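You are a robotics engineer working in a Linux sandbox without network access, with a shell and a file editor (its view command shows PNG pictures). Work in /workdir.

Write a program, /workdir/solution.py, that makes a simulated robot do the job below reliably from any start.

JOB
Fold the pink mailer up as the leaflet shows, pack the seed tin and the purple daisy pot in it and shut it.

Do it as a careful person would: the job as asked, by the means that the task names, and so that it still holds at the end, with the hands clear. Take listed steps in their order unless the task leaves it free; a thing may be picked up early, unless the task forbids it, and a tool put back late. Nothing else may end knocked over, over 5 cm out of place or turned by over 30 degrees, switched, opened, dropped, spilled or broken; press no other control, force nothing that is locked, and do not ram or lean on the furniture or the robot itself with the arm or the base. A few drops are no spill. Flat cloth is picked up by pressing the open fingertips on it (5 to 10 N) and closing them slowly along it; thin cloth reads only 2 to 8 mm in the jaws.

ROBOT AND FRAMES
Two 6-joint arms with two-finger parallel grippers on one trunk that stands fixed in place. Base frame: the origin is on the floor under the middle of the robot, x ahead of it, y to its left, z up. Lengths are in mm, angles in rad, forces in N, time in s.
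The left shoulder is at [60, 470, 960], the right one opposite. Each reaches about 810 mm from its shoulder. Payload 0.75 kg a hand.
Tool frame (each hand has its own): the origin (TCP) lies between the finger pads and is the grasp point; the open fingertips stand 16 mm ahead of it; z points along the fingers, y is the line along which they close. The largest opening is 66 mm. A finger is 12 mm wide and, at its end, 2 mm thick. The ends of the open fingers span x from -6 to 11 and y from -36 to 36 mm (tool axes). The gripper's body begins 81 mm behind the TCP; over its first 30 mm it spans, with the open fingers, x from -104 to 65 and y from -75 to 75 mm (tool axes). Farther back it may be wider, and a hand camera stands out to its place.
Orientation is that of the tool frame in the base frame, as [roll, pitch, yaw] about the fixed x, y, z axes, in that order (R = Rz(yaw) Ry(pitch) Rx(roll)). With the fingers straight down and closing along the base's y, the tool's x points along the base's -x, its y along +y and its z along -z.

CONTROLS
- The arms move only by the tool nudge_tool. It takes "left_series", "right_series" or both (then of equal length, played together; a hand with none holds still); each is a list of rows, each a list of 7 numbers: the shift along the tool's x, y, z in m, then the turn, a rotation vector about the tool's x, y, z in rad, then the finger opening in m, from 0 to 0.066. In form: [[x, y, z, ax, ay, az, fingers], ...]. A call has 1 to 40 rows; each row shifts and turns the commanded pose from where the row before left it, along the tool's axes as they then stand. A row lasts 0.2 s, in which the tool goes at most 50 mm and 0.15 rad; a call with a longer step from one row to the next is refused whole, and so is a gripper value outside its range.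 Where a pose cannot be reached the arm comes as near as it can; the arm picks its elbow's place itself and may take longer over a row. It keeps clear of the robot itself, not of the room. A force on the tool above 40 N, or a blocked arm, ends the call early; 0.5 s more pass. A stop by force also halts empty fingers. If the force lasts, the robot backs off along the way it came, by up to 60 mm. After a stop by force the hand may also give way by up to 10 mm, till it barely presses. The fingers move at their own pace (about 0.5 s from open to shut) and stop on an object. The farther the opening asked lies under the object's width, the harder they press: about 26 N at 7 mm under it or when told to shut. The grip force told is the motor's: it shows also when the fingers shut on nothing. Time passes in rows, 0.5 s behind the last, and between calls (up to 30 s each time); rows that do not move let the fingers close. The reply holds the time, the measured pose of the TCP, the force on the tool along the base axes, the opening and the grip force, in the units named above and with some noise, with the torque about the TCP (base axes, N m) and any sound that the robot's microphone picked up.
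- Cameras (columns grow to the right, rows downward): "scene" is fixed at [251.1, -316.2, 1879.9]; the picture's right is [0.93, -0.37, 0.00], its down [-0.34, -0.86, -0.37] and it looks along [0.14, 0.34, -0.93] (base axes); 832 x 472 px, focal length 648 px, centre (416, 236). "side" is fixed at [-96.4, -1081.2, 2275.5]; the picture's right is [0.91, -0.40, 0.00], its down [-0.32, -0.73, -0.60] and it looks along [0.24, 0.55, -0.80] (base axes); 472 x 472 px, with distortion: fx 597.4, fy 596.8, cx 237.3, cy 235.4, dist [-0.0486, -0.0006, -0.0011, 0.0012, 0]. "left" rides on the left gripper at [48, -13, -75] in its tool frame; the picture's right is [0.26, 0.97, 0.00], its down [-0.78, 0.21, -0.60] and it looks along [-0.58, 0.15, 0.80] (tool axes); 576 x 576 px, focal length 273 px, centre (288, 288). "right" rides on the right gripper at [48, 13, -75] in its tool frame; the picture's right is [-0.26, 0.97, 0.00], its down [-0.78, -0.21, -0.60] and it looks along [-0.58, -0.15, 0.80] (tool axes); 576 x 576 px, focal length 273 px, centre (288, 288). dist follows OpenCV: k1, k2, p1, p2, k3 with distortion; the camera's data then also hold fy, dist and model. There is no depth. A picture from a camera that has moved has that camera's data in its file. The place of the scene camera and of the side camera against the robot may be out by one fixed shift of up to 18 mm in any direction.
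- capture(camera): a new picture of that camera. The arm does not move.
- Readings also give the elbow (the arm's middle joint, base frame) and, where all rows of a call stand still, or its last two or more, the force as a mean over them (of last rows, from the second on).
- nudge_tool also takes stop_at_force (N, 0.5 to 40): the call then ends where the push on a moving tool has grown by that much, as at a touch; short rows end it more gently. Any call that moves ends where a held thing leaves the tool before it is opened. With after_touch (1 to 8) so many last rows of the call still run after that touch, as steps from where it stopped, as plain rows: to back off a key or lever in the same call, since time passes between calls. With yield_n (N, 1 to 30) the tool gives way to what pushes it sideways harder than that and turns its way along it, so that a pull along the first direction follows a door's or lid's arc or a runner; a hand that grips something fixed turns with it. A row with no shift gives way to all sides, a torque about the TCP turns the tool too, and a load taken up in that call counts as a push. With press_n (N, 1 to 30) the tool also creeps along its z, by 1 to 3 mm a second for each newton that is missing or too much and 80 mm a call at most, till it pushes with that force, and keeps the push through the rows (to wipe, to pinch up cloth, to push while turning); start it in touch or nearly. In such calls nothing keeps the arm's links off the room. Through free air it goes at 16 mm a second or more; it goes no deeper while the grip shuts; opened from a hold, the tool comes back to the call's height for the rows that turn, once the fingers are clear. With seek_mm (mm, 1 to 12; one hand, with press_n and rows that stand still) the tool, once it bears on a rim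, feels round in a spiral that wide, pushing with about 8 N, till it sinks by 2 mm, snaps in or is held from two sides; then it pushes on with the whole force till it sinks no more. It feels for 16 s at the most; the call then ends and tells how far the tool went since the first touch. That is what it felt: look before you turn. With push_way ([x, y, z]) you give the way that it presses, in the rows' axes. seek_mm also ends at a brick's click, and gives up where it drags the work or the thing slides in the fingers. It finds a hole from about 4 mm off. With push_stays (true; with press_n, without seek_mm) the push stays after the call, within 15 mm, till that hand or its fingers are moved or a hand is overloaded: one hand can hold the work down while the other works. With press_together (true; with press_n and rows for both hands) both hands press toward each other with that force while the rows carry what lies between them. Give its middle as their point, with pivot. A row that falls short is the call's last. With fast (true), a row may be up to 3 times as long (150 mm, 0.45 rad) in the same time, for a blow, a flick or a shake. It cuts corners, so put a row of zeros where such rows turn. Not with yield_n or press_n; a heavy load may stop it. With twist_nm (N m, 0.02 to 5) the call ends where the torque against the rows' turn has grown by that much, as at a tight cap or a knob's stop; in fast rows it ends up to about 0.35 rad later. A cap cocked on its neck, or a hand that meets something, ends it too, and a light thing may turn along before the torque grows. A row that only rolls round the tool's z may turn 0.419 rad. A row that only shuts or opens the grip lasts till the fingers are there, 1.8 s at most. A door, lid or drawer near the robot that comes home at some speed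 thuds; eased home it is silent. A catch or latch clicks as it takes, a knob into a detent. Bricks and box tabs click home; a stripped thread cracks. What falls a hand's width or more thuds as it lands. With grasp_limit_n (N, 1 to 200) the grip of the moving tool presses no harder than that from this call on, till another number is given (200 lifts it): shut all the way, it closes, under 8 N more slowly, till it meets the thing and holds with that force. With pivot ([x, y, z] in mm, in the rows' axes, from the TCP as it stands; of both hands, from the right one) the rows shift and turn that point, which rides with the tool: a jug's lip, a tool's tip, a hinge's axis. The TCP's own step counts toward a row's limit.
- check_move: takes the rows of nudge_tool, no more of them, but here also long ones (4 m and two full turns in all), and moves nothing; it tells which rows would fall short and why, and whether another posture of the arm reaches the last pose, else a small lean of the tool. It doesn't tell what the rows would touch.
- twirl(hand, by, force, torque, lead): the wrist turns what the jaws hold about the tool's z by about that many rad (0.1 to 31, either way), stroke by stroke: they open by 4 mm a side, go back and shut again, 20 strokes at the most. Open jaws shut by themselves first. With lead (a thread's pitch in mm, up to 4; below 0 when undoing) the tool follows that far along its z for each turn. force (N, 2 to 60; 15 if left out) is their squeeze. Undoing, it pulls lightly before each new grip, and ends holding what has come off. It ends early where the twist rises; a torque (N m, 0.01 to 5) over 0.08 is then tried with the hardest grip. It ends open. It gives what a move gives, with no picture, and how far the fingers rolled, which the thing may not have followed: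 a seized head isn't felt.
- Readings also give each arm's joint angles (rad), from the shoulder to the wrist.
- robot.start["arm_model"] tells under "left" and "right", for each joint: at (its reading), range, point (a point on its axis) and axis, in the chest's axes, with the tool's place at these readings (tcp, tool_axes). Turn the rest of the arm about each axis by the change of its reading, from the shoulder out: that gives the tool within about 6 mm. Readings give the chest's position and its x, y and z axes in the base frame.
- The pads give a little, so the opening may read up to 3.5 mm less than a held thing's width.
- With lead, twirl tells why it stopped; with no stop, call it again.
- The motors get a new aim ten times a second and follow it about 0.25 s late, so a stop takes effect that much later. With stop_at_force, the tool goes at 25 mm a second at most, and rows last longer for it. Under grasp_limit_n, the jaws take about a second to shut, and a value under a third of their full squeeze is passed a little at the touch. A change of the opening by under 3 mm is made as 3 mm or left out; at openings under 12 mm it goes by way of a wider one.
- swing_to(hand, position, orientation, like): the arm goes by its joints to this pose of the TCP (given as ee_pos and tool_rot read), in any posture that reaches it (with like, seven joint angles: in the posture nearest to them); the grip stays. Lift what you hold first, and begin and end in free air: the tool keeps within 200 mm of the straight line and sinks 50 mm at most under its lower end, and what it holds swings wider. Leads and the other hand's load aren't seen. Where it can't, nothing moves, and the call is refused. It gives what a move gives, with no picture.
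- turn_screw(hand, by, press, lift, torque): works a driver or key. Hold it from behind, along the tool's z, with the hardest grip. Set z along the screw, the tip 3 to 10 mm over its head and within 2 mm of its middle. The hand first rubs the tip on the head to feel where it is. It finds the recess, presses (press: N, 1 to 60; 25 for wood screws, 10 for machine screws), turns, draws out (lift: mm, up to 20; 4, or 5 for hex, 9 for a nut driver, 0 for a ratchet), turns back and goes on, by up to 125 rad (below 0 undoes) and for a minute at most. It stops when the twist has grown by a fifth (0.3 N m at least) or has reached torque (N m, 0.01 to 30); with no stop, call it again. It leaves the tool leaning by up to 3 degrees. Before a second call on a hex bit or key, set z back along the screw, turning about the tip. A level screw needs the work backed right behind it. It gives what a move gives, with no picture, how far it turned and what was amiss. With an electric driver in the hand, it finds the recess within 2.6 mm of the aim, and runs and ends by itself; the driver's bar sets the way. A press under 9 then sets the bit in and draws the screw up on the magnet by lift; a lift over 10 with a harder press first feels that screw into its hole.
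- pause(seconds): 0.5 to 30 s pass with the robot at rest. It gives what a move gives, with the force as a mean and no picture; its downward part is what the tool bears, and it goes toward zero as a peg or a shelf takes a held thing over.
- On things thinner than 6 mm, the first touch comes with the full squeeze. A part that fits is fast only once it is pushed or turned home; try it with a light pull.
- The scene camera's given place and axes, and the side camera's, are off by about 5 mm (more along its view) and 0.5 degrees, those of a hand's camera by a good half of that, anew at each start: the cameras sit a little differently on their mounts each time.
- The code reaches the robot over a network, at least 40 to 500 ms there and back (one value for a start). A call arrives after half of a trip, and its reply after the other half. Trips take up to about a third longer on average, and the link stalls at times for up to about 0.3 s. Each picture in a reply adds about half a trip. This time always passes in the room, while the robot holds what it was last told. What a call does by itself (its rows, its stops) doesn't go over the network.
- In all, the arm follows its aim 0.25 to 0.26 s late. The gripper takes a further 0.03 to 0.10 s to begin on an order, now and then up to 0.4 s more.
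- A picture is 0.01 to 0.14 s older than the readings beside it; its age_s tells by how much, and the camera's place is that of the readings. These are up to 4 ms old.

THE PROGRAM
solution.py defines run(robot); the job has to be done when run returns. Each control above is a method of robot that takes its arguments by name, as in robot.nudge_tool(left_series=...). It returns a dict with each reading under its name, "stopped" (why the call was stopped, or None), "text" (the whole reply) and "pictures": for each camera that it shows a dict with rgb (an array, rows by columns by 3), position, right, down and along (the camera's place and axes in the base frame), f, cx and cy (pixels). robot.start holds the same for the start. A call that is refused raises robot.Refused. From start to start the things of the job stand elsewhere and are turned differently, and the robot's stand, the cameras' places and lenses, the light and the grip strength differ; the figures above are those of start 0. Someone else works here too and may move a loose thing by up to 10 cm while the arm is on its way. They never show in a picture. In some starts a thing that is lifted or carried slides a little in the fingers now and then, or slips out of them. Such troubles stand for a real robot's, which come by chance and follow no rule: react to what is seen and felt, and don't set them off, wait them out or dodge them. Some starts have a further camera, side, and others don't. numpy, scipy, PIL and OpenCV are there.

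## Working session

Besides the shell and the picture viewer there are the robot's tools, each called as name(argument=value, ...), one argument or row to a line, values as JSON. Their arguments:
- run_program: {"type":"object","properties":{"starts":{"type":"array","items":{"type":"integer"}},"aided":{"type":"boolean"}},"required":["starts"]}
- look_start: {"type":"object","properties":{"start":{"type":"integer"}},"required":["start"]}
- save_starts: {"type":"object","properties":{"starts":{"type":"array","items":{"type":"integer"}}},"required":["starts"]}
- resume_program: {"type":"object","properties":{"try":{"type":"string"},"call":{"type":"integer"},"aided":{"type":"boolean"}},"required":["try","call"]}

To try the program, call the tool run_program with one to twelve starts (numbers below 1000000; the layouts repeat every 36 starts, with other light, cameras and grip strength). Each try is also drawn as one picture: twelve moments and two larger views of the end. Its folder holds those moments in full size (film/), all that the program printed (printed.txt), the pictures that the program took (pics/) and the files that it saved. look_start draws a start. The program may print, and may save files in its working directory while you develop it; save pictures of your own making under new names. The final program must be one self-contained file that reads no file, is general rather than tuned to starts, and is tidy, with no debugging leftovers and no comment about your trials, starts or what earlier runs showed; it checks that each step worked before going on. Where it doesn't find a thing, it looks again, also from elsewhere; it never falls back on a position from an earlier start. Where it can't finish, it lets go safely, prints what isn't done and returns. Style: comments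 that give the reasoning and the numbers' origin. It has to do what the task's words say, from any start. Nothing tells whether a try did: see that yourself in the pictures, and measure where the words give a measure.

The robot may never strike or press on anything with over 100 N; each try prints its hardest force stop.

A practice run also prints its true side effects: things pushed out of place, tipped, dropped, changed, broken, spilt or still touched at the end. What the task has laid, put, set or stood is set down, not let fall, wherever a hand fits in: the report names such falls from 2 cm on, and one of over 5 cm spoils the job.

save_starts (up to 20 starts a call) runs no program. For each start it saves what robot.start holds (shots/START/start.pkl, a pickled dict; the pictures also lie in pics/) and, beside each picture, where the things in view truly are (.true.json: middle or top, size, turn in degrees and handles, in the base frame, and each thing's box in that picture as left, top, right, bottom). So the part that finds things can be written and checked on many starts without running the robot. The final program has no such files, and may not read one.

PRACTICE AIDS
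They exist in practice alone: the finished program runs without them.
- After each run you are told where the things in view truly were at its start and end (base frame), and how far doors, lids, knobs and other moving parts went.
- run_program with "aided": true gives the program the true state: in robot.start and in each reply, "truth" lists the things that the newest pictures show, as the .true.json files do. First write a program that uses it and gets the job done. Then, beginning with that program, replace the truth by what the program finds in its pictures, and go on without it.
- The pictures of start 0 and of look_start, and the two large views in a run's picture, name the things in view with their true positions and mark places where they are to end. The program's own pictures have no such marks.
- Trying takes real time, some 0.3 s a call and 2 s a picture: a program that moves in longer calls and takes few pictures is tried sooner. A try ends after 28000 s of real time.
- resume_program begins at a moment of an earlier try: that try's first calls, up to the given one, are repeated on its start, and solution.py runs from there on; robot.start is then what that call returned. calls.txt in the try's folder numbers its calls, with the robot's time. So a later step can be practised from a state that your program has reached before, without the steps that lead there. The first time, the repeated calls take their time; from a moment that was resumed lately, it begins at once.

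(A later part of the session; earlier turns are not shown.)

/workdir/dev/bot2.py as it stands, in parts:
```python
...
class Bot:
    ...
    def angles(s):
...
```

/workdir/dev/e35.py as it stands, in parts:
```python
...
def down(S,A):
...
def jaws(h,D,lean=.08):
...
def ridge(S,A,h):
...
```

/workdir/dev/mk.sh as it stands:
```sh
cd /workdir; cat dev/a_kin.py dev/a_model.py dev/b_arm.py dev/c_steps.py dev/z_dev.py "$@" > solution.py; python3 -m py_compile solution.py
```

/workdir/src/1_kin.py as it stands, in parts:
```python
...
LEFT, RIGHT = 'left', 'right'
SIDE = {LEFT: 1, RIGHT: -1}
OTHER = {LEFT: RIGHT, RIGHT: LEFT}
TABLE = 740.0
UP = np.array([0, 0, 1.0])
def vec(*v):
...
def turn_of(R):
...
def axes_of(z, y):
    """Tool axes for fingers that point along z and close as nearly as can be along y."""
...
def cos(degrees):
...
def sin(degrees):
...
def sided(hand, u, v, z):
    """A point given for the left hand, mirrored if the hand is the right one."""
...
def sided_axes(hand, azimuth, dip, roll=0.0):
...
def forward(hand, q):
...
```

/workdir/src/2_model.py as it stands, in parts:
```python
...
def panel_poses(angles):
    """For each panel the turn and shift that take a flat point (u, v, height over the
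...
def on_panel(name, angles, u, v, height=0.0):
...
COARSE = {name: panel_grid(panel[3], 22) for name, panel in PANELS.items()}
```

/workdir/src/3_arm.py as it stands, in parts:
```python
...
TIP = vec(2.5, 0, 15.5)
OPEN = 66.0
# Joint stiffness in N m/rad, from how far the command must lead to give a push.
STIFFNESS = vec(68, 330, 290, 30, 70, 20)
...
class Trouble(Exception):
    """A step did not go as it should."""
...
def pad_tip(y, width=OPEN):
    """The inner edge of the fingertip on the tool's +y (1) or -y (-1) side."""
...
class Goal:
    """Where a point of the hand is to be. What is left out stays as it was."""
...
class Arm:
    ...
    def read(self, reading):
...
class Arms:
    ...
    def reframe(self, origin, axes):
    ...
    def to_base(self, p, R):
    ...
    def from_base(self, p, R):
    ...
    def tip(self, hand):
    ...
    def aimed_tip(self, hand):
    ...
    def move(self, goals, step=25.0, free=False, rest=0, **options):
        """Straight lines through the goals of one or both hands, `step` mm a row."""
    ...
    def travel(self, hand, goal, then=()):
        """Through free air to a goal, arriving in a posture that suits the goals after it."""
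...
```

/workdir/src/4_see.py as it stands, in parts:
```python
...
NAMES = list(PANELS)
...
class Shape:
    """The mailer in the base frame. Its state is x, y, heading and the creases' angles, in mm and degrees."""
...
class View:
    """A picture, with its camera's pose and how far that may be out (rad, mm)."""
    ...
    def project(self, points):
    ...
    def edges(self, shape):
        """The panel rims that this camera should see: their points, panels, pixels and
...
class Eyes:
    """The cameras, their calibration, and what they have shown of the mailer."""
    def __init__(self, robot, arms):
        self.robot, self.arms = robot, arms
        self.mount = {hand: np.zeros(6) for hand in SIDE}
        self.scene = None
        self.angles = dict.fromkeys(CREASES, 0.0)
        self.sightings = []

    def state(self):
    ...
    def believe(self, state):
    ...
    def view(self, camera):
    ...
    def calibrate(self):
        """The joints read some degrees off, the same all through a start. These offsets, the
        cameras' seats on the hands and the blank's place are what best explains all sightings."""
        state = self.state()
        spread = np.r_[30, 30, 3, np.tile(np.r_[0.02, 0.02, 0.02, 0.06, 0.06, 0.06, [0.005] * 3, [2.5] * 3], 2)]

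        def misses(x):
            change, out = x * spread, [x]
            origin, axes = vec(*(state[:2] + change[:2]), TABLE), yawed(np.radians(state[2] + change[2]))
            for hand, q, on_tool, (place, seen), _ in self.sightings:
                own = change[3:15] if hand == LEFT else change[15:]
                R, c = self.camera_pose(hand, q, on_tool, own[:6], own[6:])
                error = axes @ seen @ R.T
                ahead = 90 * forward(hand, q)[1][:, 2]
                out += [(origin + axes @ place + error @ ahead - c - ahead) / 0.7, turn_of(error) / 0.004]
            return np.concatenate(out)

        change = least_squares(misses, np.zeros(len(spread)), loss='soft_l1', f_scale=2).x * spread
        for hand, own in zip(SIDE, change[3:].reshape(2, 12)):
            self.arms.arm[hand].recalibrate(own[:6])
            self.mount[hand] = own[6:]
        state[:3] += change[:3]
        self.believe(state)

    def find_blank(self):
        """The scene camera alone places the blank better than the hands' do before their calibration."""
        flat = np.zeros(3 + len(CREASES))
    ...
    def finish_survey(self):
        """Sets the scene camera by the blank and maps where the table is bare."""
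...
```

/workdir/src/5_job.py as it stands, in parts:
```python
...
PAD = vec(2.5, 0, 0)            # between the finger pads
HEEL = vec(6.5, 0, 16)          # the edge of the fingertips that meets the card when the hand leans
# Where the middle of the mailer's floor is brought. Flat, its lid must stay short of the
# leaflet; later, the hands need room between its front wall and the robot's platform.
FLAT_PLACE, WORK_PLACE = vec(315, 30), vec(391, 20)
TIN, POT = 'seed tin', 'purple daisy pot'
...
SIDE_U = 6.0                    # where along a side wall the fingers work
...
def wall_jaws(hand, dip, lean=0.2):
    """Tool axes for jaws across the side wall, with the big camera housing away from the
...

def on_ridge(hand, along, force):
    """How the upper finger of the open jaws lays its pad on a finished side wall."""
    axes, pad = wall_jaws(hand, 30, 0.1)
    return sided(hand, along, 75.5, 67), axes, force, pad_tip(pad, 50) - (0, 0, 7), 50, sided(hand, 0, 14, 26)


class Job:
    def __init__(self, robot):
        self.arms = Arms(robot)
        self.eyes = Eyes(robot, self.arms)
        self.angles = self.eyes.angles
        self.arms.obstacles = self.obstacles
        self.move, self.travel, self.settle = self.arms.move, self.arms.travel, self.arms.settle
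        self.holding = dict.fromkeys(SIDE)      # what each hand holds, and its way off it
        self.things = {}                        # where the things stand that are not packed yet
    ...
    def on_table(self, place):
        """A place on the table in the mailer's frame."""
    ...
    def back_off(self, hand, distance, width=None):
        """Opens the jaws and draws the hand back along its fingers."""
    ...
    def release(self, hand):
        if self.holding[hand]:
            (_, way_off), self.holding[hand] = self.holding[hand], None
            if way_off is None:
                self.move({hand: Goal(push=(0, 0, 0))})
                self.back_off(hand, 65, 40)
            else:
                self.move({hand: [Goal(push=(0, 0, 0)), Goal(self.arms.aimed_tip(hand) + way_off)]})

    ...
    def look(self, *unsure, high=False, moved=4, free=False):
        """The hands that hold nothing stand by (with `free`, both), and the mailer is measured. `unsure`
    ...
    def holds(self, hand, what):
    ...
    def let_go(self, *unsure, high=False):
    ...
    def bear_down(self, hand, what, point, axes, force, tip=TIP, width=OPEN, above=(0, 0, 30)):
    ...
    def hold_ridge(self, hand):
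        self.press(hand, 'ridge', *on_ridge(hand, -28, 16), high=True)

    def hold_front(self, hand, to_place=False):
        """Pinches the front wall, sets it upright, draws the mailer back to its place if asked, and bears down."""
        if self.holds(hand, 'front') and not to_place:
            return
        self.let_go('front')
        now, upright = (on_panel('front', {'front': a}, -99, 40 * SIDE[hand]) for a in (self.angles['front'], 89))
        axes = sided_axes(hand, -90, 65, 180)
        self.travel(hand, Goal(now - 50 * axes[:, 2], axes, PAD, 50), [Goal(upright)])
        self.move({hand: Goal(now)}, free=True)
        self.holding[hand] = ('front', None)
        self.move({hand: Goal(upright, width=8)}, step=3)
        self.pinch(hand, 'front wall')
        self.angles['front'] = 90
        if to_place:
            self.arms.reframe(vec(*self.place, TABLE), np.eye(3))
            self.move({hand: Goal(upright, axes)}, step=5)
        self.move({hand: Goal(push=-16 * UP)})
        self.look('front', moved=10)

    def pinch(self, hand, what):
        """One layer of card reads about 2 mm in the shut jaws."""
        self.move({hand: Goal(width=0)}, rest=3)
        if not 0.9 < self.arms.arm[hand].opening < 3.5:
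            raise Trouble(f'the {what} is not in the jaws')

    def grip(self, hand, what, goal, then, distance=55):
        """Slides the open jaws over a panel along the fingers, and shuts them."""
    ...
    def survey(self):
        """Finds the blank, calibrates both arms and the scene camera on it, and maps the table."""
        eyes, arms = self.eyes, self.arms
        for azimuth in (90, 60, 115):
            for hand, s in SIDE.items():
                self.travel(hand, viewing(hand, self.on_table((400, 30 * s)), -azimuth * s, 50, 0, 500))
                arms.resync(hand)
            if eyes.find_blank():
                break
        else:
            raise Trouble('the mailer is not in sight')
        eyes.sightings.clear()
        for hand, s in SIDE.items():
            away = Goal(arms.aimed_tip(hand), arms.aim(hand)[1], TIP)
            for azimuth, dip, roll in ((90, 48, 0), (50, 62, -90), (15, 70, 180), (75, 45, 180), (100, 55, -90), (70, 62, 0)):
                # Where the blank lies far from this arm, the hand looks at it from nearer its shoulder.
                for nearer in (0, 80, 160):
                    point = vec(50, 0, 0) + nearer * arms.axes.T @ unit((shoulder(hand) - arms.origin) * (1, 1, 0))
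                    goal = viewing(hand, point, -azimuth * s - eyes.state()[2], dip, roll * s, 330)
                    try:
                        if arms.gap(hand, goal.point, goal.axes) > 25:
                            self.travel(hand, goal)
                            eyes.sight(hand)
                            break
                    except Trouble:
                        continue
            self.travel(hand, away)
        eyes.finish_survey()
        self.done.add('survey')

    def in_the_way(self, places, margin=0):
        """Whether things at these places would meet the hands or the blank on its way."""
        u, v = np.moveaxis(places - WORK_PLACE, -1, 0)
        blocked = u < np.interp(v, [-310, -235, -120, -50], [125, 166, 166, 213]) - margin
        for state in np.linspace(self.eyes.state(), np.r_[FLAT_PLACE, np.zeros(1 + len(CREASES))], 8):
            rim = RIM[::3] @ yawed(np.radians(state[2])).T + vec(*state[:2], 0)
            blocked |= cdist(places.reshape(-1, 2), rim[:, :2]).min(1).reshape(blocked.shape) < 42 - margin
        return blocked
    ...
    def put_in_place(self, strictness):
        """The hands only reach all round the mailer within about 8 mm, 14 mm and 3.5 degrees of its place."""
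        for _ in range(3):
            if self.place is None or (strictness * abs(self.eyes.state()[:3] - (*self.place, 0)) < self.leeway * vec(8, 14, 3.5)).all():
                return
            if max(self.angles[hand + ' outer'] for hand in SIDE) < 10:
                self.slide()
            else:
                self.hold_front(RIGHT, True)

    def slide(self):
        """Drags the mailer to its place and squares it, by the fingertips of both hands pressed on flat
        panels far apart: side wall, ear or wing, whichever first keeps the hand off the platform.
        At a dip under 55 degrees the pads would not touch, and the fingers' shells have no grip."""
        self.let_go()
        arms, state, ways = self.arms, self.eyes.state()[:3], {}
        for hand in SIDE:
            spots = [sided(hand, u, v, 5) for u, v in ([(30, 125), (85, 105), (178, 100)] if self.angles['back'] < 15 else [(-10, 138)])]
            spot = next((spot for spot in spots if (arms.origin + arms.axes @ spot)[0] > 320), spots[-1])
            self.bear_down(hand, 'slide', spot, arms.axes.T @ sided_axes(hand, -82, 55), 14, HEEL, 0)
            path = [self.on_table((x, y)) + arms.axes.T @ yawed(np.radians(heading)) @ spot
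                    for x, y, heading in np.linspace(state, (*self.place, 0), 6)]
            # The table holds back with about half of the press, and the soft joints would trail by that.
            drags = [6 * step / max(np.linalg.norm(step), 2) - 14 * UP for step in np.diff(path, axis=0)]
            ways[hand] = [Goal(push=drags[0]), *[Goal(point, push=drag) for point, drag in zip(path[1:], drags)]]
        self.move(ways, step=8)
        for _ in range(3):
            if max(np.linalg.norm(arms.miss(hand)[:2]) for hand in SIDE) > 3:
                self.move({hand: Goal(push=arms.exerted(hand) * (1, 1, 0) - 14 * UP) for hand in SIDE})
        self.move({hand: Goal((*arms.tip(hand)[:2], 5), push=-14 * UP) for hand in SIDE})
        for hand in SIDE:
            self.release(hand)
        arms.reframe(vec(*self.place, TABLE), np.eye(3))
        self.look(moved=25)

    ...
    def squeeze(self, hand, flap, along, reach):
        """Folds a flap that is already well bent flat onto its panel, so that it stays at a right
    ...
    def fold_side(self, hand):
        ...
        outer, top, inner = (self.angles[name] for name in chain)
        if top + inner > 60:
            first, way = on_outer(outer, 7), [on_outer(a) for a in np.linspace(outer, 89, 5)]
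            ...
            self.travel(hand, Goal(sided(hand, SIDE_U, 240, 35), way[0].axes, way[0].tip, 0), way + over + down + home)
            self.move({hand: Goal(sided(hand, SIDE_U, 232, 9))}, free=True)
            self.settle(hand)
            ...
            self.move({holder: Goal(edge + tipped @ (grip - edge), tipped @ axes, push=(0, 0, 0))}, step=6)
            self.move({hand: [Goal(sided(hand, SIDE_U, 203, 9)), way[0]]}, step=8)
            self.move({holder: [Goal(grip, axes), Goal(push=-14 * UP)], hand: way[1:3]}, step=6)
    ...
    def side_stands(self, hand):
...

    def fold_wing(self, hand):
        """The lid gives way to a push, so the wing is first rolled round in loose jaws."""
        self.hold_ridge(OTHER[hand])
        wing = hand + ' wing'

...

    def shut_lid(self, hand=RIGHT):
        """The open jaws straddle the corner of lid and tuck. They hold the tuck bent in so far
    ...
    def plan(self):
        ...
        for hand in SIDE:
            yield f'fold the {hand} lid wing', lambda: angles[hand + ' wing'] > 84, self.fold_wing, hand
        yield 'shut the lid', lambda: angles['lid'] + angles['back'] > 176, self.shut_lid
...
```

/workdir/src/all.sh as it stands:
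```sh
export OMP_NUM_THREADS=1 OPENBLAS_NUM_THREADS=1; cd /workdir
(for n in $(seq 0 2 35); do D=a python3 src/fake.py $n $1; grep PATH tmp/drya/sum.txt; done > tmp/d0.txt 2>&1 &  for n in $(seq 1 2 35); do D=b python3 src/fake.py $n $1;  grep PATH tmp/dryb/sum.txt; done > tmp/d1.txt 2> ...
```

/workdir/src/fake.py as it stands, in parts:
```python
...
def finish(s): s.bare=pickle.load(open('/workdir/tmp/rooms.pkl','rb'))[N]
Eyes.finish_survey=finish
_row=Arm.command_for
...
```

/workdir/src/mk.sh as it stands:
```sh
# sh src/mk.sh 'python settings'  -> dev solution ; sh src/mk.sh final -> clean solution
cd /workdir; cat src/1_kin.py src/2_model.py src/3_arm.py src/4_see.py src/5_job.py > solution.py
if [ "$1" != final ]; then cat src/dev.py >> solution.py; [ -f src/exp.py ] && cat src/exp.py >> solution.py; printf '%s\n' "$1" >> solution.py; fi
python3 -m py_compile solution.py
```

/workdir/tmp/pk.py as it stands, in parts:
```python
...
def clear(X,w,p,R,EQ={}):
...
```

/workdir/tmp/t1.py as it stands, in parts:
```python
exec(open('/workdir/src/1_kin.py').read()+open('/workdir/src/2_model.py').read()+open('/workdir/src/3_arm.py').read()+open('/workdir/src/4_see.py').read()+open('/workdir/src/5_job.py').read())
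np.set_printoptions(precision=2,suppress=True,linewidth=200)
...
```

```bash
cd /workdir; grep -h 'cal \[' runs/07[01]_start*/sum.txt; grep SIGHT runs/071_start50/out.txt; awk '/-- prise/,/NOT DONE/' runs/071_start50/out.txt | grep -v 'left the tool' | cut -c1-150 | head -12; for s in 070_start7 070_start18 070_start33 070_start14 071_start43 071_start54 071_start48 071_start57; do echo $s; grep -h 'slide.bear_down\|press.bear_down' runs/$s/out.txt | awk '{print $3,$4,$5,$6,$9,$12}' | awk '$4+0<7' | head -8 | tr '\n' ';'; echo; done
```

```text
   cal [-1.9  0.6 -0.1  1.4  2.3 -1.5] [ 0.  -0.1  0.5  1.8 -3.7 -3.8] 12 err [3.  4.  1.2]
   cal [-0.1 -0.5  0.3  1.   0.1 -0.6] [-1.4 -0.3  0.1  3.3  1.6  2.8] 10 err [-1.4  0.1 -0.4]
   cal [ 0.7 -0.1  0.2 -1.2 -1.3 -0.1] [-0.7  0.   0.1  0.5  0.5 -3.2] 12 err [ 3.2 -2.4 -0.2]
   cal [ 0.4 -0.1  0.4 -1.3  0.1  0. ] [-0.8 -0.1 -0.2  2.   2.2 -2.7] 12 err [-3.7  0.9 -0.2]
   cal [ 0.5 -0.1  0.5 -1.3  0.1 -0.2] [-0.8  0.  -0.3  2.   2.2 -2.6] 12 err [-3.9  0.9 -0.2]
   cal [-1.1 -0.1  0.2  1.5  0.9  1.1] [-1.2 -0.8  0.3  5.  -0.7 -2.4] 12 err [0.8 2.9 0.6]
   cal [-2.   0.7 -0.2  1.4  2.4 -1.6] [-0.1 -0.1  0.6  1.8 -3.8 -4. ] 12 err [3.4 4.3 1.1]
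   cal [-0.1 -0.5  0.2  0.9  0.1 -0.6] [-1.4 -0.4  0.   3.3  1.5  2.9] 10 err [-1.1  0.5 -0.4]
   cal [-0.2 -0.1  0.1  0.9  0.2 -4.7] [ 0.8  0.   0.3 -3.3  0.8 -0.2] 12 err [-1.9 -3.  -0. ]
7 SIGHT left True [318.6  88.6 -35.1] [ 0.2  0.6  0.4  1.3  1.3 -0.1]
9 SIGHT left True [319.   90.6 -35.4] [-0.   0.4  0.5  1.4  1.5 -0.7]
11 SIGHT left True [321.   87.9 -35.9] [-0.1  0.8 -0.4  1.2  2.2 -0.9]
13 SIGHT left True [320.5  87.2 -36.1] [-0.   0.8 -0.5  1.3  2.3 -1.1]
15 SIGHT left True [320.2  87.  -36.2] [-0.   0.8 -0.4  1.3  2.3 -1.1]
17 SIGHT left True [320.1  87.2 -36.3] [-0.   0.8 -0.4  1.3  2.4 -1.2]
20 SIGHT right True [330.3  94.4 -34.7] [-0.5 -0.4  0.3  2.1 -2.9 -4.4]
22 SIGHT right True [331.7  95.4 -34.5] [-0.5 -0.5  0.7  2.1 -3.3 -4.8]
24 SIGHT right True [331.   96.6 -34.7] [-0.1 -0.3  0.9  1.8 -3.9 -4. ]
26 SIGHT right True [330.7  96.9 -34.8] [-0.1 -0.3  0.8  1.8 -3.8 -4. ]
28 SIGHT right True [331.2  97.5 -34.8] [-0.1 -0.2  0.6  1.8 -3.8 -4. ]
30 SIGHT right True [331.4  97.9 -34.8] [-0.1 -0.1  0.6  1.8 -3.8 -4. ]
-- prise up a lid wing
84 bear_down.travel |l [29 125 33] e[-1 0 -2] F[0 0 2] box(-1,-6,-1,t0)
85 slide.bear_down |l [28 125 10] e[-2 0 -1] F[-3 0 3] box(-1,-6,-1,t0)
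89 slide.bear_down |l [27 126 0] e[-3 1 -5] F[2 -1 9] box(-1,-6,-1,t0)
90 bear_down.travel |r [84 -106 36] e[-1 -1 1] F[1 8 -5] box(-1,-6,-1,t0)
91 slide.bear_down |r [81 -107 12] e[-4 -2 1] F[-2 -5 3] box(-1,-6,-1,t0)
93 slide.bear_down |r [86 -106 4] e[1 -1 -1] F[-1 -7 17] box(-1,-6,-1,t0)
94 put_in_place.slide |l [-30 45 2] e[-9 -10 -3] F[5 2 0] |r [156 -102 4] e[1 1 -1] F[-7 -6 15] box(24,-51,24,t0)
95 put_in_place.slide |l [-28 46 2] e[-7 -8 -3] F[0 -1 0] |r [156 -103 4] e[1 0 -1] F[-6 0 16] box(24,-51,24,t0)
96 put_in_place.slide |l [-25 55 2] e[-4 1 -3] F[-2 -1 -1] |r [157 -103 4] e[2 0 -1] F[-5 3 15] box(24,-52,24,t0)
97 put_in_place.slide |l [-22 56 4] e[-1 1 -1] F[0 1 -1] |r [157 -103 4] e[2 0 -1] F[-4 4 17] box(25,-52,24,t0)
98 put_in_place.slide |l [-26 56 1] e[-4 0 -4] F[4 -1 1] |r [157 -103 4] e[0 0 -1] F[-1 -3 14] box(25,-52,24,t0)
070_start7
|l [29 126 3] -2] 21];|r [30 -123 4] -1] 13];|r [171 -51 4] -1] 17];|l [30 126 4] -1] 16];|r [31 -123 4] -1] 14];|r [6 -50 4] -1] 18];|l [-9 138 4] -1] 16];|r [-11 -137 4] -1] 19];
070_start18
|l [85 105 4] -1] 17];|r [180 -98 5] 0] 14];|r [171 -51 6] 1] 16];|r [6 -49 5] 0] 20];|l [-12 138 5] 0] 17];|r [-9 -136 5] 0] 12];|r [-85 -28 5] 0] 19];|r [-9 -142 6] 1] 33];
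070_start33
|l [29 125 4] -1] 18];|r [26 -128 6] -5] 3];|r [28 -124 3] -2] 15];|l [30 125 5] 0] 17];|r [29 -124 3] -2] 16];|r [172 -52 4] -1] 16];|r [5 -49 4] -1] 17];|l [-10 138 5] 0] 21];
070_start14
|l [29 126 1] -4] 12];|r [86 -106 4] -1] 18];|r [168 -52 4] -1] 17];|l [29 125 2] -3] 12];|r [30 -126 4] -1] 14];|r [6 -49 4] -1] 22];|l [-10 139 2] -3] 11];|r [-9 -138 4] -1] 20];
071_start43
|l [32 125 3] -2] 10];|r [29 -126 3] -2] 16];|l [29 125 3] -2] 15];|r [30 -125 3] -2] 14];|r [169 -51 3] -2] 17];|r [5 -50 3] -2] 20];|l [-11 139 3] -2] 13];|r [-9 -137 3] -2] 10];
071_start54
|l [85 104 5] 0] 12];|r [180 -100 6] 1] 17];|r [173 -50 6] 1] 20];|r [7 -48 6] 1] 22];|l [-11 137 5] 0] 20];|r [-10 -136 5] 0] 22];|r [-83 -28 6] 1] 18];|r [-6 -142 6] 1] 31];
071_start48
|l [29 126 3] -2] 18];|r [31 -125 6] 1] 18];|r [5 -48 6] 1] 21];|l [-12 138 3] -2] 16];|r [-10 -137 5] 0] 22];|r [-84 -30 5] 0] 17];|l [-10 138 4] -1] 16];|r [-10 -137 6] 1] 21];
071_start57
|l [29 124 4] -1] 13];|r [29 -124 4] -1] 17];|r [168 -51 4] -1] 17];|r [4 -48 5] 0] 18];|l [-10 138 3] -2] 15];|r [-11 -139 4] -1] 20];|r [-83 -30 4] -1] 17];|r [-8 -144 4] -1] 29];
```

```bash
cd /workdir; awk '/-- shut the lid/,/NOT DONE/' runs/071_start54/out.txt | grep -v 'left the tool' | cut -c1-150 | sed -n '1,30p'; echo; awk '/-- fold the right side/,/-- latch the right/' runs/071_start48/out.txt | grep -v 'left the tool' | cut -c1-150 | sed -n '9,44p'; echo;  awk '/-- fold the left front ear/,/-- fold the right back/' runs/071_start43/out.txt | grep -v 'left the tool\|travel' | cut -c1-150 | head -34
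```

```text
-- shut the lid
845 shut_lid.travel |r [18 -24 213] e[-1 0 -1] F[-4 -4 0] w41.0
849 shut_lid |r [-23 -17 115] e[22 7 33] F[4 1 23] w27.4 lid=42 tuck=131 LW=96
850 shut_lid |r [-4 -23 124] e[21 1 29] F[7 6 8] w53.6 box(-5,-2,-3,t0)
851 shut_lid.release |l [-33 79 83] e[-3 3 -10] F[2 -2 -12] w48.6 box(-8,5,-10,t4) lid=44 tuck=118 RO=86 RT=94
855 shut_lid |r [-3 -20 111] e[27 4 41] F[-1 -9 34] w54.0 box(-1,6,-13,t4) lid=51 tuck=120
859 shut_lid |r [-26 -27 126] e[4 -3 -4] F[1 0 -3] w52.4 box(-4,-6,-20,t9) back=97 lid=47 tuck=111
864 LOOK [389.3  47.7 -19.3] lid=28 tuck=75
865 hold_front.travel |r [-53 -62 87] e[1 0 -5] F[-1 -7 2] w50.2 box(2,14,0,t0) back=91 lid=28 tuck=75 LW=93 RO=90 RW=98
866 put_in_place.hold_front |r [-49 -26 77] e[5 14 30] F[-3 -14 25] w49.8 box(7,47,-0,t0)
867 put_in_place.hold_front |r [-46 -25 75] e[9 15 28] F[1 -2 20] w9.1 box(5,46,-1,t0) front=91 RW=95
868 hold_front.pinch |r [-47 -24 74] e[8 16 28] F[1 -3 24] w3.0 box(11,43,-4,t1)
869 put_in_place.hold_front |r [-60 -17 75] e[-5 23 29] F[-1 6 13] w2.3 box(-7,57,1,t2) LO=92
870 put_in_place.hold_front |r [-61 -18 75] e[-6 22 29] F[-1 7 28] w2.3 box(-7,56,1,t2)
873 LOOK [384.1  76.1   1.2] front=90
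874 look.release |r [-55 -74 75] e[-5 21 28] F[-1 5 13] w2.3 box(0,0,0,t2)
875 release.back_off |r [-54 -76 73] e[-5 19 27] F[-4 0 14] w39.5 box(9,-3,4,t0) lid=26 LO=90 RW=94
876 release.back_off |r [-51 -122 100] e[-1 3 -4] F[4 5 -3] w40.3 box(-10,-25,19,t0) lid=28
881 LOOK [375.3  51.3  20. ] front=90
882 hold_front.travel |r [-57 -62 87] e[-3 -1 -5] F[-5 -3 2] w49.8 box(14,10,5,t0) lid=31
883 put_in_place.hold_front |r [-46 -40 60] e[9 0 14] F[-8 -8 18] w49.0 box(27,20,7,t0) front=88 back=88 lid=47 tuck=71 RW=103
884 put_in_place.hold_front |r [-43 -39 60] e[12 1 14] F[1 -1 6] w8.7 box(11,19,6,t0)
885 hold_front.pinch |r [-45 -38 60] e[10 2 14] F[4 1 6] w2.3 box(10,19,3,t0) lid=45 tuck=73
886 put_in_place.hold_front |r [-53 -29 60] e[2 11 14] F[4 7 4] w2.3 box(-0,30,5,t0)
887 put_in_place.hold_front |r [-53 -31 60] e[2 9 14] F[5 7 15] w2.3 box(0,28,4,t0)
891 LOOK [391.1  47.3   3.9] front=88
892 look.release |r [-58 -55 60] e[2 9 14] F[2 4 6] w2.3
893 release.back_off |r [-60 -54 59] e[0 9 13] F[-1 1 5] w40.3 box(14,1,2,t0)
894 release.back_off |r [-60 -91 104] e[1 2 0] F[4 6 -4] w40.3 box(5,-10,8,t0) lid=28 RW=93
899 LOOK [397.   37.3  12.5] front=89

412 hold_front.pinch |l [-55 40 48] e[0 0 2] F[3 -4 0] w2.0 box(-3,0,-0,t0)
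413 fold_side.hold_front |l [-56 41 48] e[-1 1 1] F[5 -7 6] w2.0 box(-4,0,-0,t1)
416 LOOK [386.1  23.9  -2.4] front=90
417 fold_side.travel |r [6 -240 35] e[0 0 0] F[-4 -2 3]
418 fold_side |r [5 -233 9] e[-1 -1 0] F[-4 -4 7]
422 fold_side |l [-51 49 54] e[0 1 0] F[4 -4 -5] w2.0 box(1,3,-0,t7)
#    >> 423 stopped in row 4 (right hand): the force on the tool passed its limit at 40 N (the readings are from after the stop); the commanded pose i
423 fold_side |r [9 -229 9] e[0 0 0] F[0 1 0] box(0,3,-0,t7)
# trying again to fold the right side wall: stopped in row 4 (right hand): the force on the tool passed its limit at 40 N (the readings are from after
424 recover |r [12 -230 11] e[2 -1 1] F[0 1 -4] w14.0 box(-0,3,-0,t7)
425 recover.back_off |r [-3 -291 64] e[4 -1 4] F[3 1 -5] w14.0 box(-0,3,-0,t7)
426 recover.release |l [-51 49 54] e[1 -1 1] F[1 -1 -4] w2.0 box(2,3,0,t7)
427 release.back_off |l [-50 48 55] e[2 -2 1] F[2 -2 -4] w40.0 box(3,6,1,t0)
428 release.back_off |l [-49 86 112] e[3 -2 6] F[5 -5 -4] w40.0 box(3,6,1,t0)
435 LOOK [389.   29.3  -2. ] front=90 back=89 lid=-8 tuck=0 LO=90 LT=81 LI=98 LFE=90 LBE=90 LW=2 RO=1 RT=0 RI=0 RFE=86 RBE=95 RW=0
436 hold_front.travel |l [-53 62 89] e[1 1 -2] F[-4 3 2] w50.0
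437 fold_side.hold_front |l [-54 40 46] e[0 0 -1] F[-4 2 3] w50.0
438 fold_side.hold_front |l [-55 41 44] e[0 1 -3] F[5 -3 -5] w7.7
439 hold_front.pinch |l [-55 42 44] e[0 2 -3] F[4 -5 0] w2.0 box(-3,-0,-0,t0)
440 fold_side.hold_front |l [-57 42 44] e[-2 2 -3] F[6 -6 7] w2.0 box(-5,-1,-1,t1)
443 LOOK [384.   28.9  -3.3] front=90
444 fold_side.travel |r [9 -241 35] e[3 -1 0] F[-3 -2 3]
445 fold_side |r [8 -233 9] e[2 -1 0] F[-4 -3 5]
449 fold_side |l [-51 49 51] e[0 1 -2] F[6 -3 -6] w2.0 box(2,2,1,t9)
450 fold_side |r [10 -195 25] e[4 -2 0] F[-1 -3 -5] box(5,4,1,t9) RO=4 RI=2
451 fold_side |l [-50 39 44] e[0 0 -3] F[-1 3 14] w2.0 |r [8 -179 50] e[2 0 0] F[-1 -2 -5] box(3,-0,2,t0) RO=28 RT=9 RI=8
454 LOOK [386.8  28.4  -1.7] RO=28 RT=9 RI=8
455 fold_side |r [9 -90 88] e[3 -1 1] F[-4 -5 4] RO=85 RT=5 RI=4 RFE=89
456 fold_side |r [13 -54 66] e[7 0 5] F[-3 -6 4] w42.5 RO=90 RT=91 RI=10 RFE=95
457 fold_side |r [7 -42 22] e[1 2 4] F[-4 -7 4] w40.2 RT=99 RI=47
458 fold_side |r [4 -74 22] e[-2 2 1] F[7 12 0] w10.2 RT=69 RI=109 RFE=90 RBE=90
459 fold_side |r [4 -80 22] e[-2 1 1] F[5 10 -3] w8.5 RT=70
#    >> 460 heard: click, click
460 fold_side |r [-1 -82 6] e[-7 -1 -9] F[3 7 12] w8.9 box(-2,-3,-2,t0) RT=81 RI=99
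461 fold_side |r [-2 -81 5] e[0 0 1] F[1 4 10] w8.8 box(-2,-3,-2,t0)
462 fold_side |r [-1 -84 6] e[1 -3 1] F[-2 -3 11] w22.4 box(-2,-3,-1,t0)

-- fold the left front ear
270 fold_ear |l [-84 120 12] e[-2 0 0] F[-3 2 2]
274 fold_ear |l [-14 64 22] e[4 2 1] F[-3 3 3] front=73 LFE=110
275 fold_ear |l [-34 120 17] e[3 1 0] F[4 -2 -5] front=67 LFE=32
276 fold_ear.back_off |l [-41 160 55] e[1 0 0] F[3 -1 -5] LFE=43
278 fold_ear.squeeze |l [-47 105 34] e[0 0 1] F[-3 2 2] w35.1 LFE=53
280 fold_ear.squeeze |l [-38 77 26] e[10 17 -7] F[-6 16 5] w16.3 box(3,-5,1,t0) front=92 LFE=95
281 fold_ear.squeeze |l [-49 71 24] e[6 12 -8] F[-6 14 4] box(8,-11,0,t0) LFE=80
282 fold_ear.squeeze |l [-36 104 35] e[1 -1 0] F[4 -1 -6] w33.7 box(14,-17,-1,t0) front=79 LFE=56
283 squeeze.back_off |l [-57 149 55] e[1 -1 -1] F[3 -2 -7] w33.7 box(14,-17,-1,t0)
287 LOOK [404.    4.4  -2.7] LFE=56 front=79
288 look.release |r [-32 -6 92] e[2 0 2] F[0 0 -4] w45.9
293 LOOK [403.8   4.9  -3. ] 
295 slide.bear_down |l [-10 138 12] e[0 0 1] F[-4 2 3]
296 slide.bear_down |l [-9 138 3] e[1 0 -2] F[-2 1 14]
298 slide.bear_down |r [-9 -138 13] e[1 0 2] F[-4 -3 3]
302 slide.bear_down |r [-9 -138 3] e[1 0 -2] F[-5 -2 17]
303 put_in_place.slide |l [-35 153 3] e[-4 2 -2] F[7 -4 6] |r [-17 -125 3] e[-1 -1 -2] F[-1 -7 14] box(-14,12,3,t0)
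304 put_in_place.slide |l [-35 153 3] e[-4 2 -2] F[0 1 7] |r [-17 -124 3] e[0 -1 -2] F[1 -8 15] box(-15,13,3,t0)
305 put_in_place.slide |l [-32 153 4] e[-1 1 -1] F[-2 1 1] |r [-17 -124 3] e[-1 -1 -2] F[1 -7 16] box(-15,13,3,t0)
306 put_in_place.slide |l [-33 154 4] e[-1 1 -1] F[5 -5 2] |r [-18 -126 4] e[-1 -1 -1] F[5 6 0] box(-15,13,3,t0)
307 slide.release |l [-31 153 33] e[0 0 -2] F[5 -3 -5] box(-14,12,3,t0)
308 slide.release |r [-17 -124 36] e[0 0 1] F[4 4 -4] box(-14,12,3,t0)
313 LOOK [390.   18.2   0. ] 
315 press.bear_down |r [-9 -20 12] e[-1 2 1] F[-5 -8 2] w45.9
317 press.bear_down |r [-7 -21 2] e[1 1 -3] F[-1 -2 18] w45.9
320 LOOK [390.  18.   0.] 
322 fold_ear.squeeze |l [-51 107 30] e[-3 2 -3] F[-2 2 4] w35.1
324 fold_ear.squeeze |l [-47 62 31] e[0 2 -2] F[-3 5 3] w15.5 front=84 LFE=152
325 fold_ear.squeeze |l [-56 60 28] e[-1 0 -3] F[-4 6 4] w7.0 front=87 LFE=172
326 fold_ear.squeeze |l [-35 105 36] e[1 0 0] F[3 -2 -4] w34.0 front=76 LFE=101
327 squeeze.back_off |l [-57 150 56] e[1 1 0] F[1 -1 -6] w34.0
331 LOOK [390.8  17.6  -0.4] LFE=101 front=76
# c331 fold the left front ear [391  18   0] LFE=101
```

```bash
cd /workdir; python3 - <<'E'
def rep(a,b,n=1):
    global s
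    assert s.count(a)==n,(a,s.count(a))
    s=s.replace(a,b)
p='src/4_see.py'; s=open(p).read()
rep("        self.sightings = []\n","        self.sightings, self.touches = [], []\n")
rep('''turn_of(error) / 0.004]
            return''','''turn_of(error) / 0.004]
            for hand, q in self.touches:
                p, R = forward(hand, q + (change[3:9] if hand == LEFT else change[15:21]))
                out.append([((p + R @ HEEL)[2] - TABLE - ON_CARD) / 0.4])
            return''')
rep('''        state[:3] += change[:3]
        self.believe(state)
''','''        state[:3] += change[:3]
        scene = self.scene and self.arms.from_base(*self.scene[::-1])
        self.believe(state)
        self.scene = scene and self.arms.to_base(*scene)[::-1]
''')
rep("are what best explains all sightings.","are what best explains all sightings and touches.")
open(p,'w').write(s)
p='src/3_arm.py'; s=open(p).read()
rep("OPEN = 66.0\n","HEEL = vec(6.5, 0, 16)          # the edge of the fingertips that meets the card when the hand leans\nON_CARD = 4.2                   # its height over the table when it does\nOPEN = 66.0\n")
open(p,'w').write(s)
p='src/5_job.py'; s=open(p).read()
rep("HEEL = vec(6.5, 0, 16)          # the edge of the fingertips that meets the card when the hand leans\n","")
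rep('''        eyes.finish_survey()
''','''        eyes.finish_survey()
        # A camera cannot tell how far ahead of it the fingertips are, so each hand also touches the blank.
        for hand in SIDE:
            spot, axes = self.flat_spot(hand)
            self.bear_down(hand, 'touch', spot + 4 * UP, axes, 0, HEEL, 0)
            self.move({hand: Goal(spot - 7 * UP, push=-6 * UP)}, step=3, rest=2)
            eyes.touches.append((hand, arms.arm[hand].q))
            self.release(hand)
        eyes.calibrate()
''')
rep("        eyes.sightings.clear()\n","        eyes.sightings, eyes.touches, eyes.scene = [], [], None\n")
a=s.index("def on_ridge(hand, along, force):"); b=s.index("class Job:")
s=s[:a]+'''def on_ridge(hand, along, force):
    """How the upper fingertip bears on a finished side wall. The lower one meets the
    wall's outside first, which keeps the upper one out of the way of the lid's wing."""
    axes, pad = wall_jaws(hand, 30, 0.1)
    return sided(hand, along, 76.5, 67), axes, force, pad_tip(pad, 14), 14, sided(hand, 0, 16, 26)


'''+s[b:]
rep("*on_ridge(hand, -28, 16), high=True)\n","*on_ridge(hand, -5, 16), high=True)\n        if self.arms.tip(hand)[2] < 60:\n            raise Trouble('the finger has missed the side wall')\n")
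a=s.index("    def hold_front(self"); b=s.index("    def pinch(self")
s=s[:a]+'''    def hold_front(self, hand, to_place=False):
        """Pinches the front wall, sets it upright, draws the mailer back to its place if asked, and bears down.
        The hand leans out to make room for the other one, but stands steeply where a folded wing is in its way."""
        if self.holds(hand, 'front') and not to_place:
            return
        self.let_go('front')
        across, dip = (20, 82) if self.angles[hand + ' wing'] > 25 else (40, 65)
        now, upright = (on_panel('front', {'front': a}, -99, across * SIDE[hand]) for a in (self.angles['front'], 89))
        axes = sided_axes(hand, -90, dip, 180)
        self.travel(hand, Goal(now - 50 * axes[:, 2], axes, PAD, 50 if self.angles['front'] < 85 else 36), [Goal(upright)])
        self.move({hand: Goal(now)}, free=True)
        self.holding[hand] = ('front', None)
        self.move({hand: Goal(upright, width=8)}, step=3)
        self.pinch(hand, 'front wall')
        self.angles['front'] = 90
        if to_place:
            self.arms.reframe(vec(*self.place, TABLE), np.eye(3))
            self.move({hand: Goal(upright, axes)}, step=5)
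        self.move({hand: Goal(push=-16 * UP)})
        self.look('front', moved=10, high=self.angles['tuck'] > 30)

'''+s[b:]
rep('''            if max(self.angles[hand + ' outer'] for hand in SIDE) < 10:
                self.slide()
''','''            if all(self.angles[hand + ' outer'] < 10 or self.side_stands(hand) for hand in SIDE):
                self.slide()
''')
a=s.index("    def slide(self):"); b=s.index("            path = [self.on_table((x, y))")
s=s[:a]+'''    def flat_spot(self, hand):
        """Where and how the fingertips press on the flat card: on side wall, ear or wing, whichever first keeps
        the hand off the platform. At a dip under 55 degrees the pads would not touch, and the fingers' shells have no grip."""
        spots = [sided(hand, u, v, 5) for u, v in ([(30, 125), (85, 105), (178, 100)] if self.angles['back'] < 15 else [(-10, 138)])]
        return (next((spot for spot in spots if (self.arms.origin + self.arms.axes @ spot)[0] > 320), spots[-1]),
                self.arms.axes.T @ sided_axes(hand, -82, 55))

    def slide(self):
        """Drags the mailer to its place and squares it, by the fingertips of both hands pressed on it far apart."""
        self.let_go()
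        arms, state, ways = self.arms, self.eyes.state()[:3], {}
        for hand in SIDE:
            spot, *how = on_ridge(hand, -5, 14) if self.side_stands(hand) else (*self.flat_spot(hand), 14, HEEL, 0)
            self.bear_down(hand, 'slide', spot, *how)
'''+s[b:]
rep("self.move({hand: Goal((*arms.tip(hand)[:2], 5), push=-14 * UP) for hand in SIDE})","self.move({hand: Goal((*arms.tip(hand)[:2], arms.aimed_tip(hand)[2]), push=-14 * UP) for hand in SIDE})")
rep("Goal(sided(hand, SIDE_U, 232, 9))","Goal(sided(hand, SIDE_U, 232, 14))")
rep("Goal(sided(hand, SIDE_U, 203, 9))","Goal(sided(hand, SIDE_U, 203, 14))")
rep('''        self.hold_ridge(OTHER[hand])
        wing = hand''','''        self.hold_front(OTHER[hand])
        wing = hand''')
open(p,'w').write(s)
p='src/fake.py'; s=open(p).read()
rep("Eyes.finish_survey=finish","Eyes.finish_survey=finish; Eyes.calibrate=lambda s:None")
open(p,'w').write(s)
E
sh src/mk.sh ''; export OMP_NUM_THREADS=1; LIM=1 WHAT='tuck|lid wing|shut' NEAR=8 ALSO='(cam|rail|d405|body)-.*(lid|wing|tuck)' python3 src/fake.py 7 p >/dev/null; grep -n 'PATH\|LIM\|JUMP\|^c\|trying\|CRASH' tmp/dry/sum.txt | awk '/pack the purple/{f=1} f' | cut -c1-220; grep -A12 CRASH tmp/dry/sum.txt
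```

```text
26:c320 pack the purple daisy pot [391  20   0]
27:PATH 322 bear_down {'r.tip+1-right outer': 7, 'r.tip+1-right top': 7}
28:PATH 328 bend_tuck {'l.rail-left wing': 3, 'l.cam-left wing': 7}
29:c332 bend the tuck flap [391  20   0] tuck=68
30:PATH 346 fold_wing {'l.rail-r.cam': -13}
31:PATH 351 squeeze {'l.rail-left wing': 4}
32:PATH 352 squeeze {'l.rail-left wing': 4}
33:PATH 353 squeeze {'l.rail-left wing': 5}
34:c355 fold the left lid wing [391  20   0] LW=96
35:PATH 362 hold_front {'l.tip+1-tuck': 3}
36:PATH 364 hold_front {'l.rail-left wing': 5}
37:PATH 365 hold_front {'l.rail-left wing': 6}
38:PATH 366 pinch {'l.rail-left wing': 6}
39:PATH 367 hold_front {'l.rail-left wing': 6}
40:PATH 368 stand_by {'l.rail-left wing': 6}
41:PATH 369 fold_wing {'l.rail-left wing': 6}
42:PATH 370 fold_wing {'l.rail-left wing': 6}
43:PATH 371 fold_wing {'l.rail-left wing': 6}
44:PATH 372 fold_wing {'l.rail-left wing': 6, 'l.cam-r.rail': -15, 'l.rail-r.rail': -23, 'l.body-r.rail': -33, 'l.cam-r.body': -5, 'l.body-r.body': -13, 
45:PATH 373 back_off {'l.rail-left wing': 6}
46:PATH 374 back_off {'l.rail-left wing': 6}
47:PATH 375 squeeze {'l.rail-left wing': 6}
48:PATH 376 squeeze {'l.rail-left wing': 6}
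49:PATH 377 squeeze {'l.rail-left wing': 6, 'r.rail-right wing': 4}
50:PATH 378 squeeze {'l.rail-left wing': 6, 'r.rail-right wing': 4}
51:PATH 379 squeeze {'l.rail-left wing': 6, 'r.rail-right wing': 5}
52:PATH 380 back_off {'l.rail-left wing': 6}
53:PATH 381 stand_by {'l.rail-left wing': 6}
54:c381 fold the right lid wing [391  20   0] RW=96
55:PATH 382 release {'l.rail-left wing': 6}
56:PATH 383 back_off {'l.rail-left wing': 6}
57:PATH 384 back_off {'l.rail-left wing': 5, 'l.rail-tuck': -4}
58:PATH 385 stand_by {'l.fing-1-left wing': 3, 'l.rail-tuck': -4}
59:PATH 387 bear_down {'l.tip-1-left outer': 7, 'l.tip-1-left top': 7}
60:LIM 390 shut_lid right q5 0.24 j2 0.61
61:PATH 390 shut_lid {'r.rail-tuck': 7}
62:LIM 391 shut_lid right q5 0.23 j2 0.73
63:LIM 393 shut_lid right q5 0.18 j2 0.68
64:LIM 394 shut_lid right q5 0.18 j2 0.68
65:c396 shut the lid [391  20   0] lid=90 tuck=89
```

```bash
cd /workdir; python3 - <<'E'
def rep(a,b,n=1):
    global s
    assert s.count(a)==n,(a,s.count(a))
    s=s.replace(a,b)
p='src/5_job.py'; s=open(p).read()
rep("Goal(now - 50 * axes[:, 2], axes, PAD, 50 if","Goal(now - 44 * axes[:, 2], axes, PAD, 50 if")
rep("self.back_off(hand, 65, 40)","self.back_off(hand, 46, 36)")
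rep("(20, 82) if self.angles[hand + ' wing'] > 25","(17, 82) if self.angles['tuck'] > 30")
rep("but stands steeply where a folded wing is in its way","but stands steeply between the lid's wings once these are bent")
a=s.index("    def fold_wing(self, hand):"); b=s.index("    def shut_lid(")
s=s[:a]+'''    def bend_wing(self, hand):
        """The lid gives way to a push, so the wing is first rolled round in loose jaws."""
        self.hold_ridge(OTHER[hand])
        wing = hand + ' wing'

        def at(a, width=None, back=0):
            Q, t = panel_poses({**self.angles, wing: a})[wing]
            fingers = Q @ sided(hand, -sin(14), -cos(14), 0)
            axes = min((axes_of(fingers, k * Q[:, 2]) for k in (1, -1)), key=lambda R: R[2, 0])
            return Goal(Q @ sided(hand, 172, 92, 0) + t - back * fingers, axes, TIP, width)

        now = self.angles[wing]
        way = [at(a) for a in (*np.linspace(now, 106, 9), 93, 80, 66, 53)]
        self.travel(hand, at(now, 40, 60), way)
        self.move({hand: at(now, 40)}, free=True)
        self.move({hand: Goal(width=6)}, rest=2)
        self.move({hand: way})
        self.back_off(hand, 55, 30)
        self.angles[wing] = 45
        self.look(wing, 'lid', high=True)

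    def fold_wing(self, hand):
        """This pushes sideways high up, and would tip the box over a finger on its ridge."""
        self.hold_front(OTHER[hand])
        self.squeeze(hand, hand + ' wing', 155, 33)
        self.look(hand + ' wing', 'lid', high=True)

'''+s[b:]
rep('''        for hand in SIDE:
            yield f'fold the {hand} lid wing\'''','''        for hand in SIDE:
            yield f'bend the {hand} lid wing', lambda: angles[hand + ' wing'] > 35, self.bend_wing, hand
        for hand in (LEFT, RIGHT):
            yield f'fold the {hand} lid wing\'''')
s=s.replace("for hand in (LEFT, RIGHT):","for hand in SIDE:")
open(p,'w').write(s)
E
sh src/mk.sh ''; export OMP_NUM_THREADS=1; LIM=1 WHAT='tuck|lid wing|shut' NEAR=6 ALSO='(cam|rail|d405|body)-.*(lid|wing|tuck)' python3 src/fake.py 7 p >/dev/null; grep -n 'PATH\|LIM\|JUMP\|^c\|trying\|CRASH' tmp/dry/sum.txt | awk '/pack the purple/{f=1} f' | cut -c1-220; grep -A12 CRASH tmp/dry/sum.txt; for o in "(12,20,5)" "(-12,-20,-5)" "(12,-20,5)" "(-12,20,-5)" "(12,20,-5)" "(-12,-20,5)"; do OFF=$o python3 src/fake.py 7; done
```

```text
23:c320 pack the purple daisy pot [391  20   0]
24:PATH 328 bend_tuck {'l.rail-left wing': 3}
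25:c332 bend the tuck flap [391  20   0] tuck=68
26:c339 bend the left lid wing [391  20   0] LW=45
27:c351 bend the right lid wing [391  20   0] RW=45
28:PATH 355 hold_front {'r.rail-tuck': 5}
29:PATH 363 squeeze {'l.rail-left wing': 4}
30:PATH 364 squeeze {'l.rail-left wing': 4}
31:PATH 365 squeeze {'l.rail-left wing': 5}
32:c367 fold the left lid wing [391  20   0] LW=96
33:PATH 371 stand_by {'r.rail-tuck': 5}
34:PATH 382 squeeze {'r.rail-right wing': 4}
35:PATH 383 squeeze {'r.rail-right wing': 4}
36:PATH 384 squeeze {'r.rail-right wing': 5}
37:c386 fold the right lid wing [391  20   0] RW=96
38:PATH 390 stand_by {'l.fing-1-left wing': 1, 'l.rail-tuck': 4}
39:LIM 395 shut_lid right q5 0.24 j2 0.61
40:LIM 396 shut_lid right q5 0.23 j2 0.73
41:LIM 398 shut_lid right q5 0.18 j2 0.68
42:LIM 399 shut_lid right q5 0.18 j2 0.68
43:c401 shut the lid [391  20   0] lid=90 tuck=89
7 dry 403 1067 ['trying again to fold the back wall: the right arm cannot reach [ 84.9 -89.9  84.1] [ 0.5  1.2  0.5  0.8  1.5 -2.7]', 'ALL DONE'] [ 556. -260.] [ 637. -179.] 115
7 dry 403 1059 ['ALL DONE'] [ 556. -260.] [ 637. -179.] 115
7 dry 154 437 ['trying again to fold the front wall: the left arm cannot reach [-35.2 -59.5  70.4] [ 1.1  1.3  0.3 -0.2  1.5  2.7]', 'trying again to fold the front wall: the left arm cannot reach [-35.2 -59.5  70.4] [ 1.1  1.3  0.3 -0.2  1.5  2.7]', 'trying again to fold the front wall: the left arm cannot reach [-35.2 -59.5  70.4] [ 1.1  1.3  0.3 -0.2  1.5  2.7]', 'trying again to fold the front wall: the left arm cannot reach [-35.2 -59.5  70.4] [ 1.1  1.3  0.3 -0.2  1.5  2.7]'] [ 556. -260.] [ 637. -179.] 115
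7 dry 402 1057 ['ALL DONE'] [ 556. -260.] [ 637. -179.] 115
7 dry 405 1079 ['ALL DONE'] [ 556. -260.] [ 637. -179.] 115
7 dry 400 1043 ['JUMP right 399 [ 1.   0.5  2.  -0.7  0.1 -0. ] [ 1.   0.4  1.9 -0.4  0.1 -0.3]', 'ALL DONE'] [ 556. -260.] [ 637. -179.] 115
```

```bash
mkdir -p /workdir/vis; cd /workdir; cat > vis/lib.py <<'E'
import pickle,glob,sys,time,os
exec(''.join(open('/workdir/src/'+f).read() for f in ('1_kin.py','2_model.py','3_arm.py','4_see.py')))
np.set_printoptions(precision=1,suppress=True,linewidth=200)
def short(k): return ''.join(w[0] for w in k.split()).upper() if ' ' in k else k
def load(f): return pickle.load(open(f,'rb'))
def pic(p): return dict(p,rgb=cv2.imdecode(p['png'],1))
def mkview(d,c):
    p=d['pics'][c]; return View(pic(p),p['axes'],p['place'],p['slack'])
def overlay(d,c,view,state,size=420,lines=True):
    im=cv2.cvtColor(pic(d['pics'][c])['rgb'],cv2.COLOR_RGB2BGR); sh=Shape(state)
    P=view.project(np.vstack([COARSE[n]@Q.T+t for n,Q,t in zip(NAMES,sh.turns,sh.shifts)])); lo,hi=P.min(0).clip(0),np.minimum(P.max(0),im.shape[1::-1]); m=(lo+hi)/2; k=size/((hi-lo).max()+30)
    im=cv2.warpAffine(im,np.array([[k,0,size/2-k*m[0]],[0,k,size/2-k*m[1]]]),(size,size),flags=cv2.INTER_CUBIC)
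    if lines:
        for p in view.edges(sh)[2]: cv2.circle(im,tuple(np.round((k*(p-m)+size/2)*4).astype(int)),3,(0,255,0),-1,cv2.LINE_AA,2)
    cv2.putText(im,f"{d['n']} {c}",(3,14),0,.5,(0,255,255),1); return im
def grid(ims,n):
    ims=ims+[0*ims[0]]*(-len(ims)%n); return np.vstack([np.hstack(ims[i:i+n]) for i in range(0,len(ims),n)])
E
cat > vis/show.py <<'E'
exec(open('/workdir/vis/lib.py').read())
ims=[]
for a in sys.argv[1:]:
    r,n=a.split(':'); d=load(f'/workdir/runs/{r}/look{int(n):04d}.pkl')
    for c in ['scene',*d['free']][:3]: ims.append(overlay(d,c,mkview(d,c),d['truth'],380,False))
cv2.imwrite('/workdir/tmp/a.png',grid(ims,4))
E
grep LOOK runs/071_start57/out.txt | awk '{printf "%s ",$1}'; python3 vis/show.py 071_start57:192 071_start57:283 071_start57:386 071_start57:437 071_start57:516 071_start48:562
```

```text
81 89 101 106 112 124 146 155 168 175 192 212 219 232 237 243 264 283 288 297 316 337 342 351 361 370 386 396 405 413 424 437 444 459 468 485 497 505 516 532 538 547 555 564 577 583 593 601 610 621 637 
```

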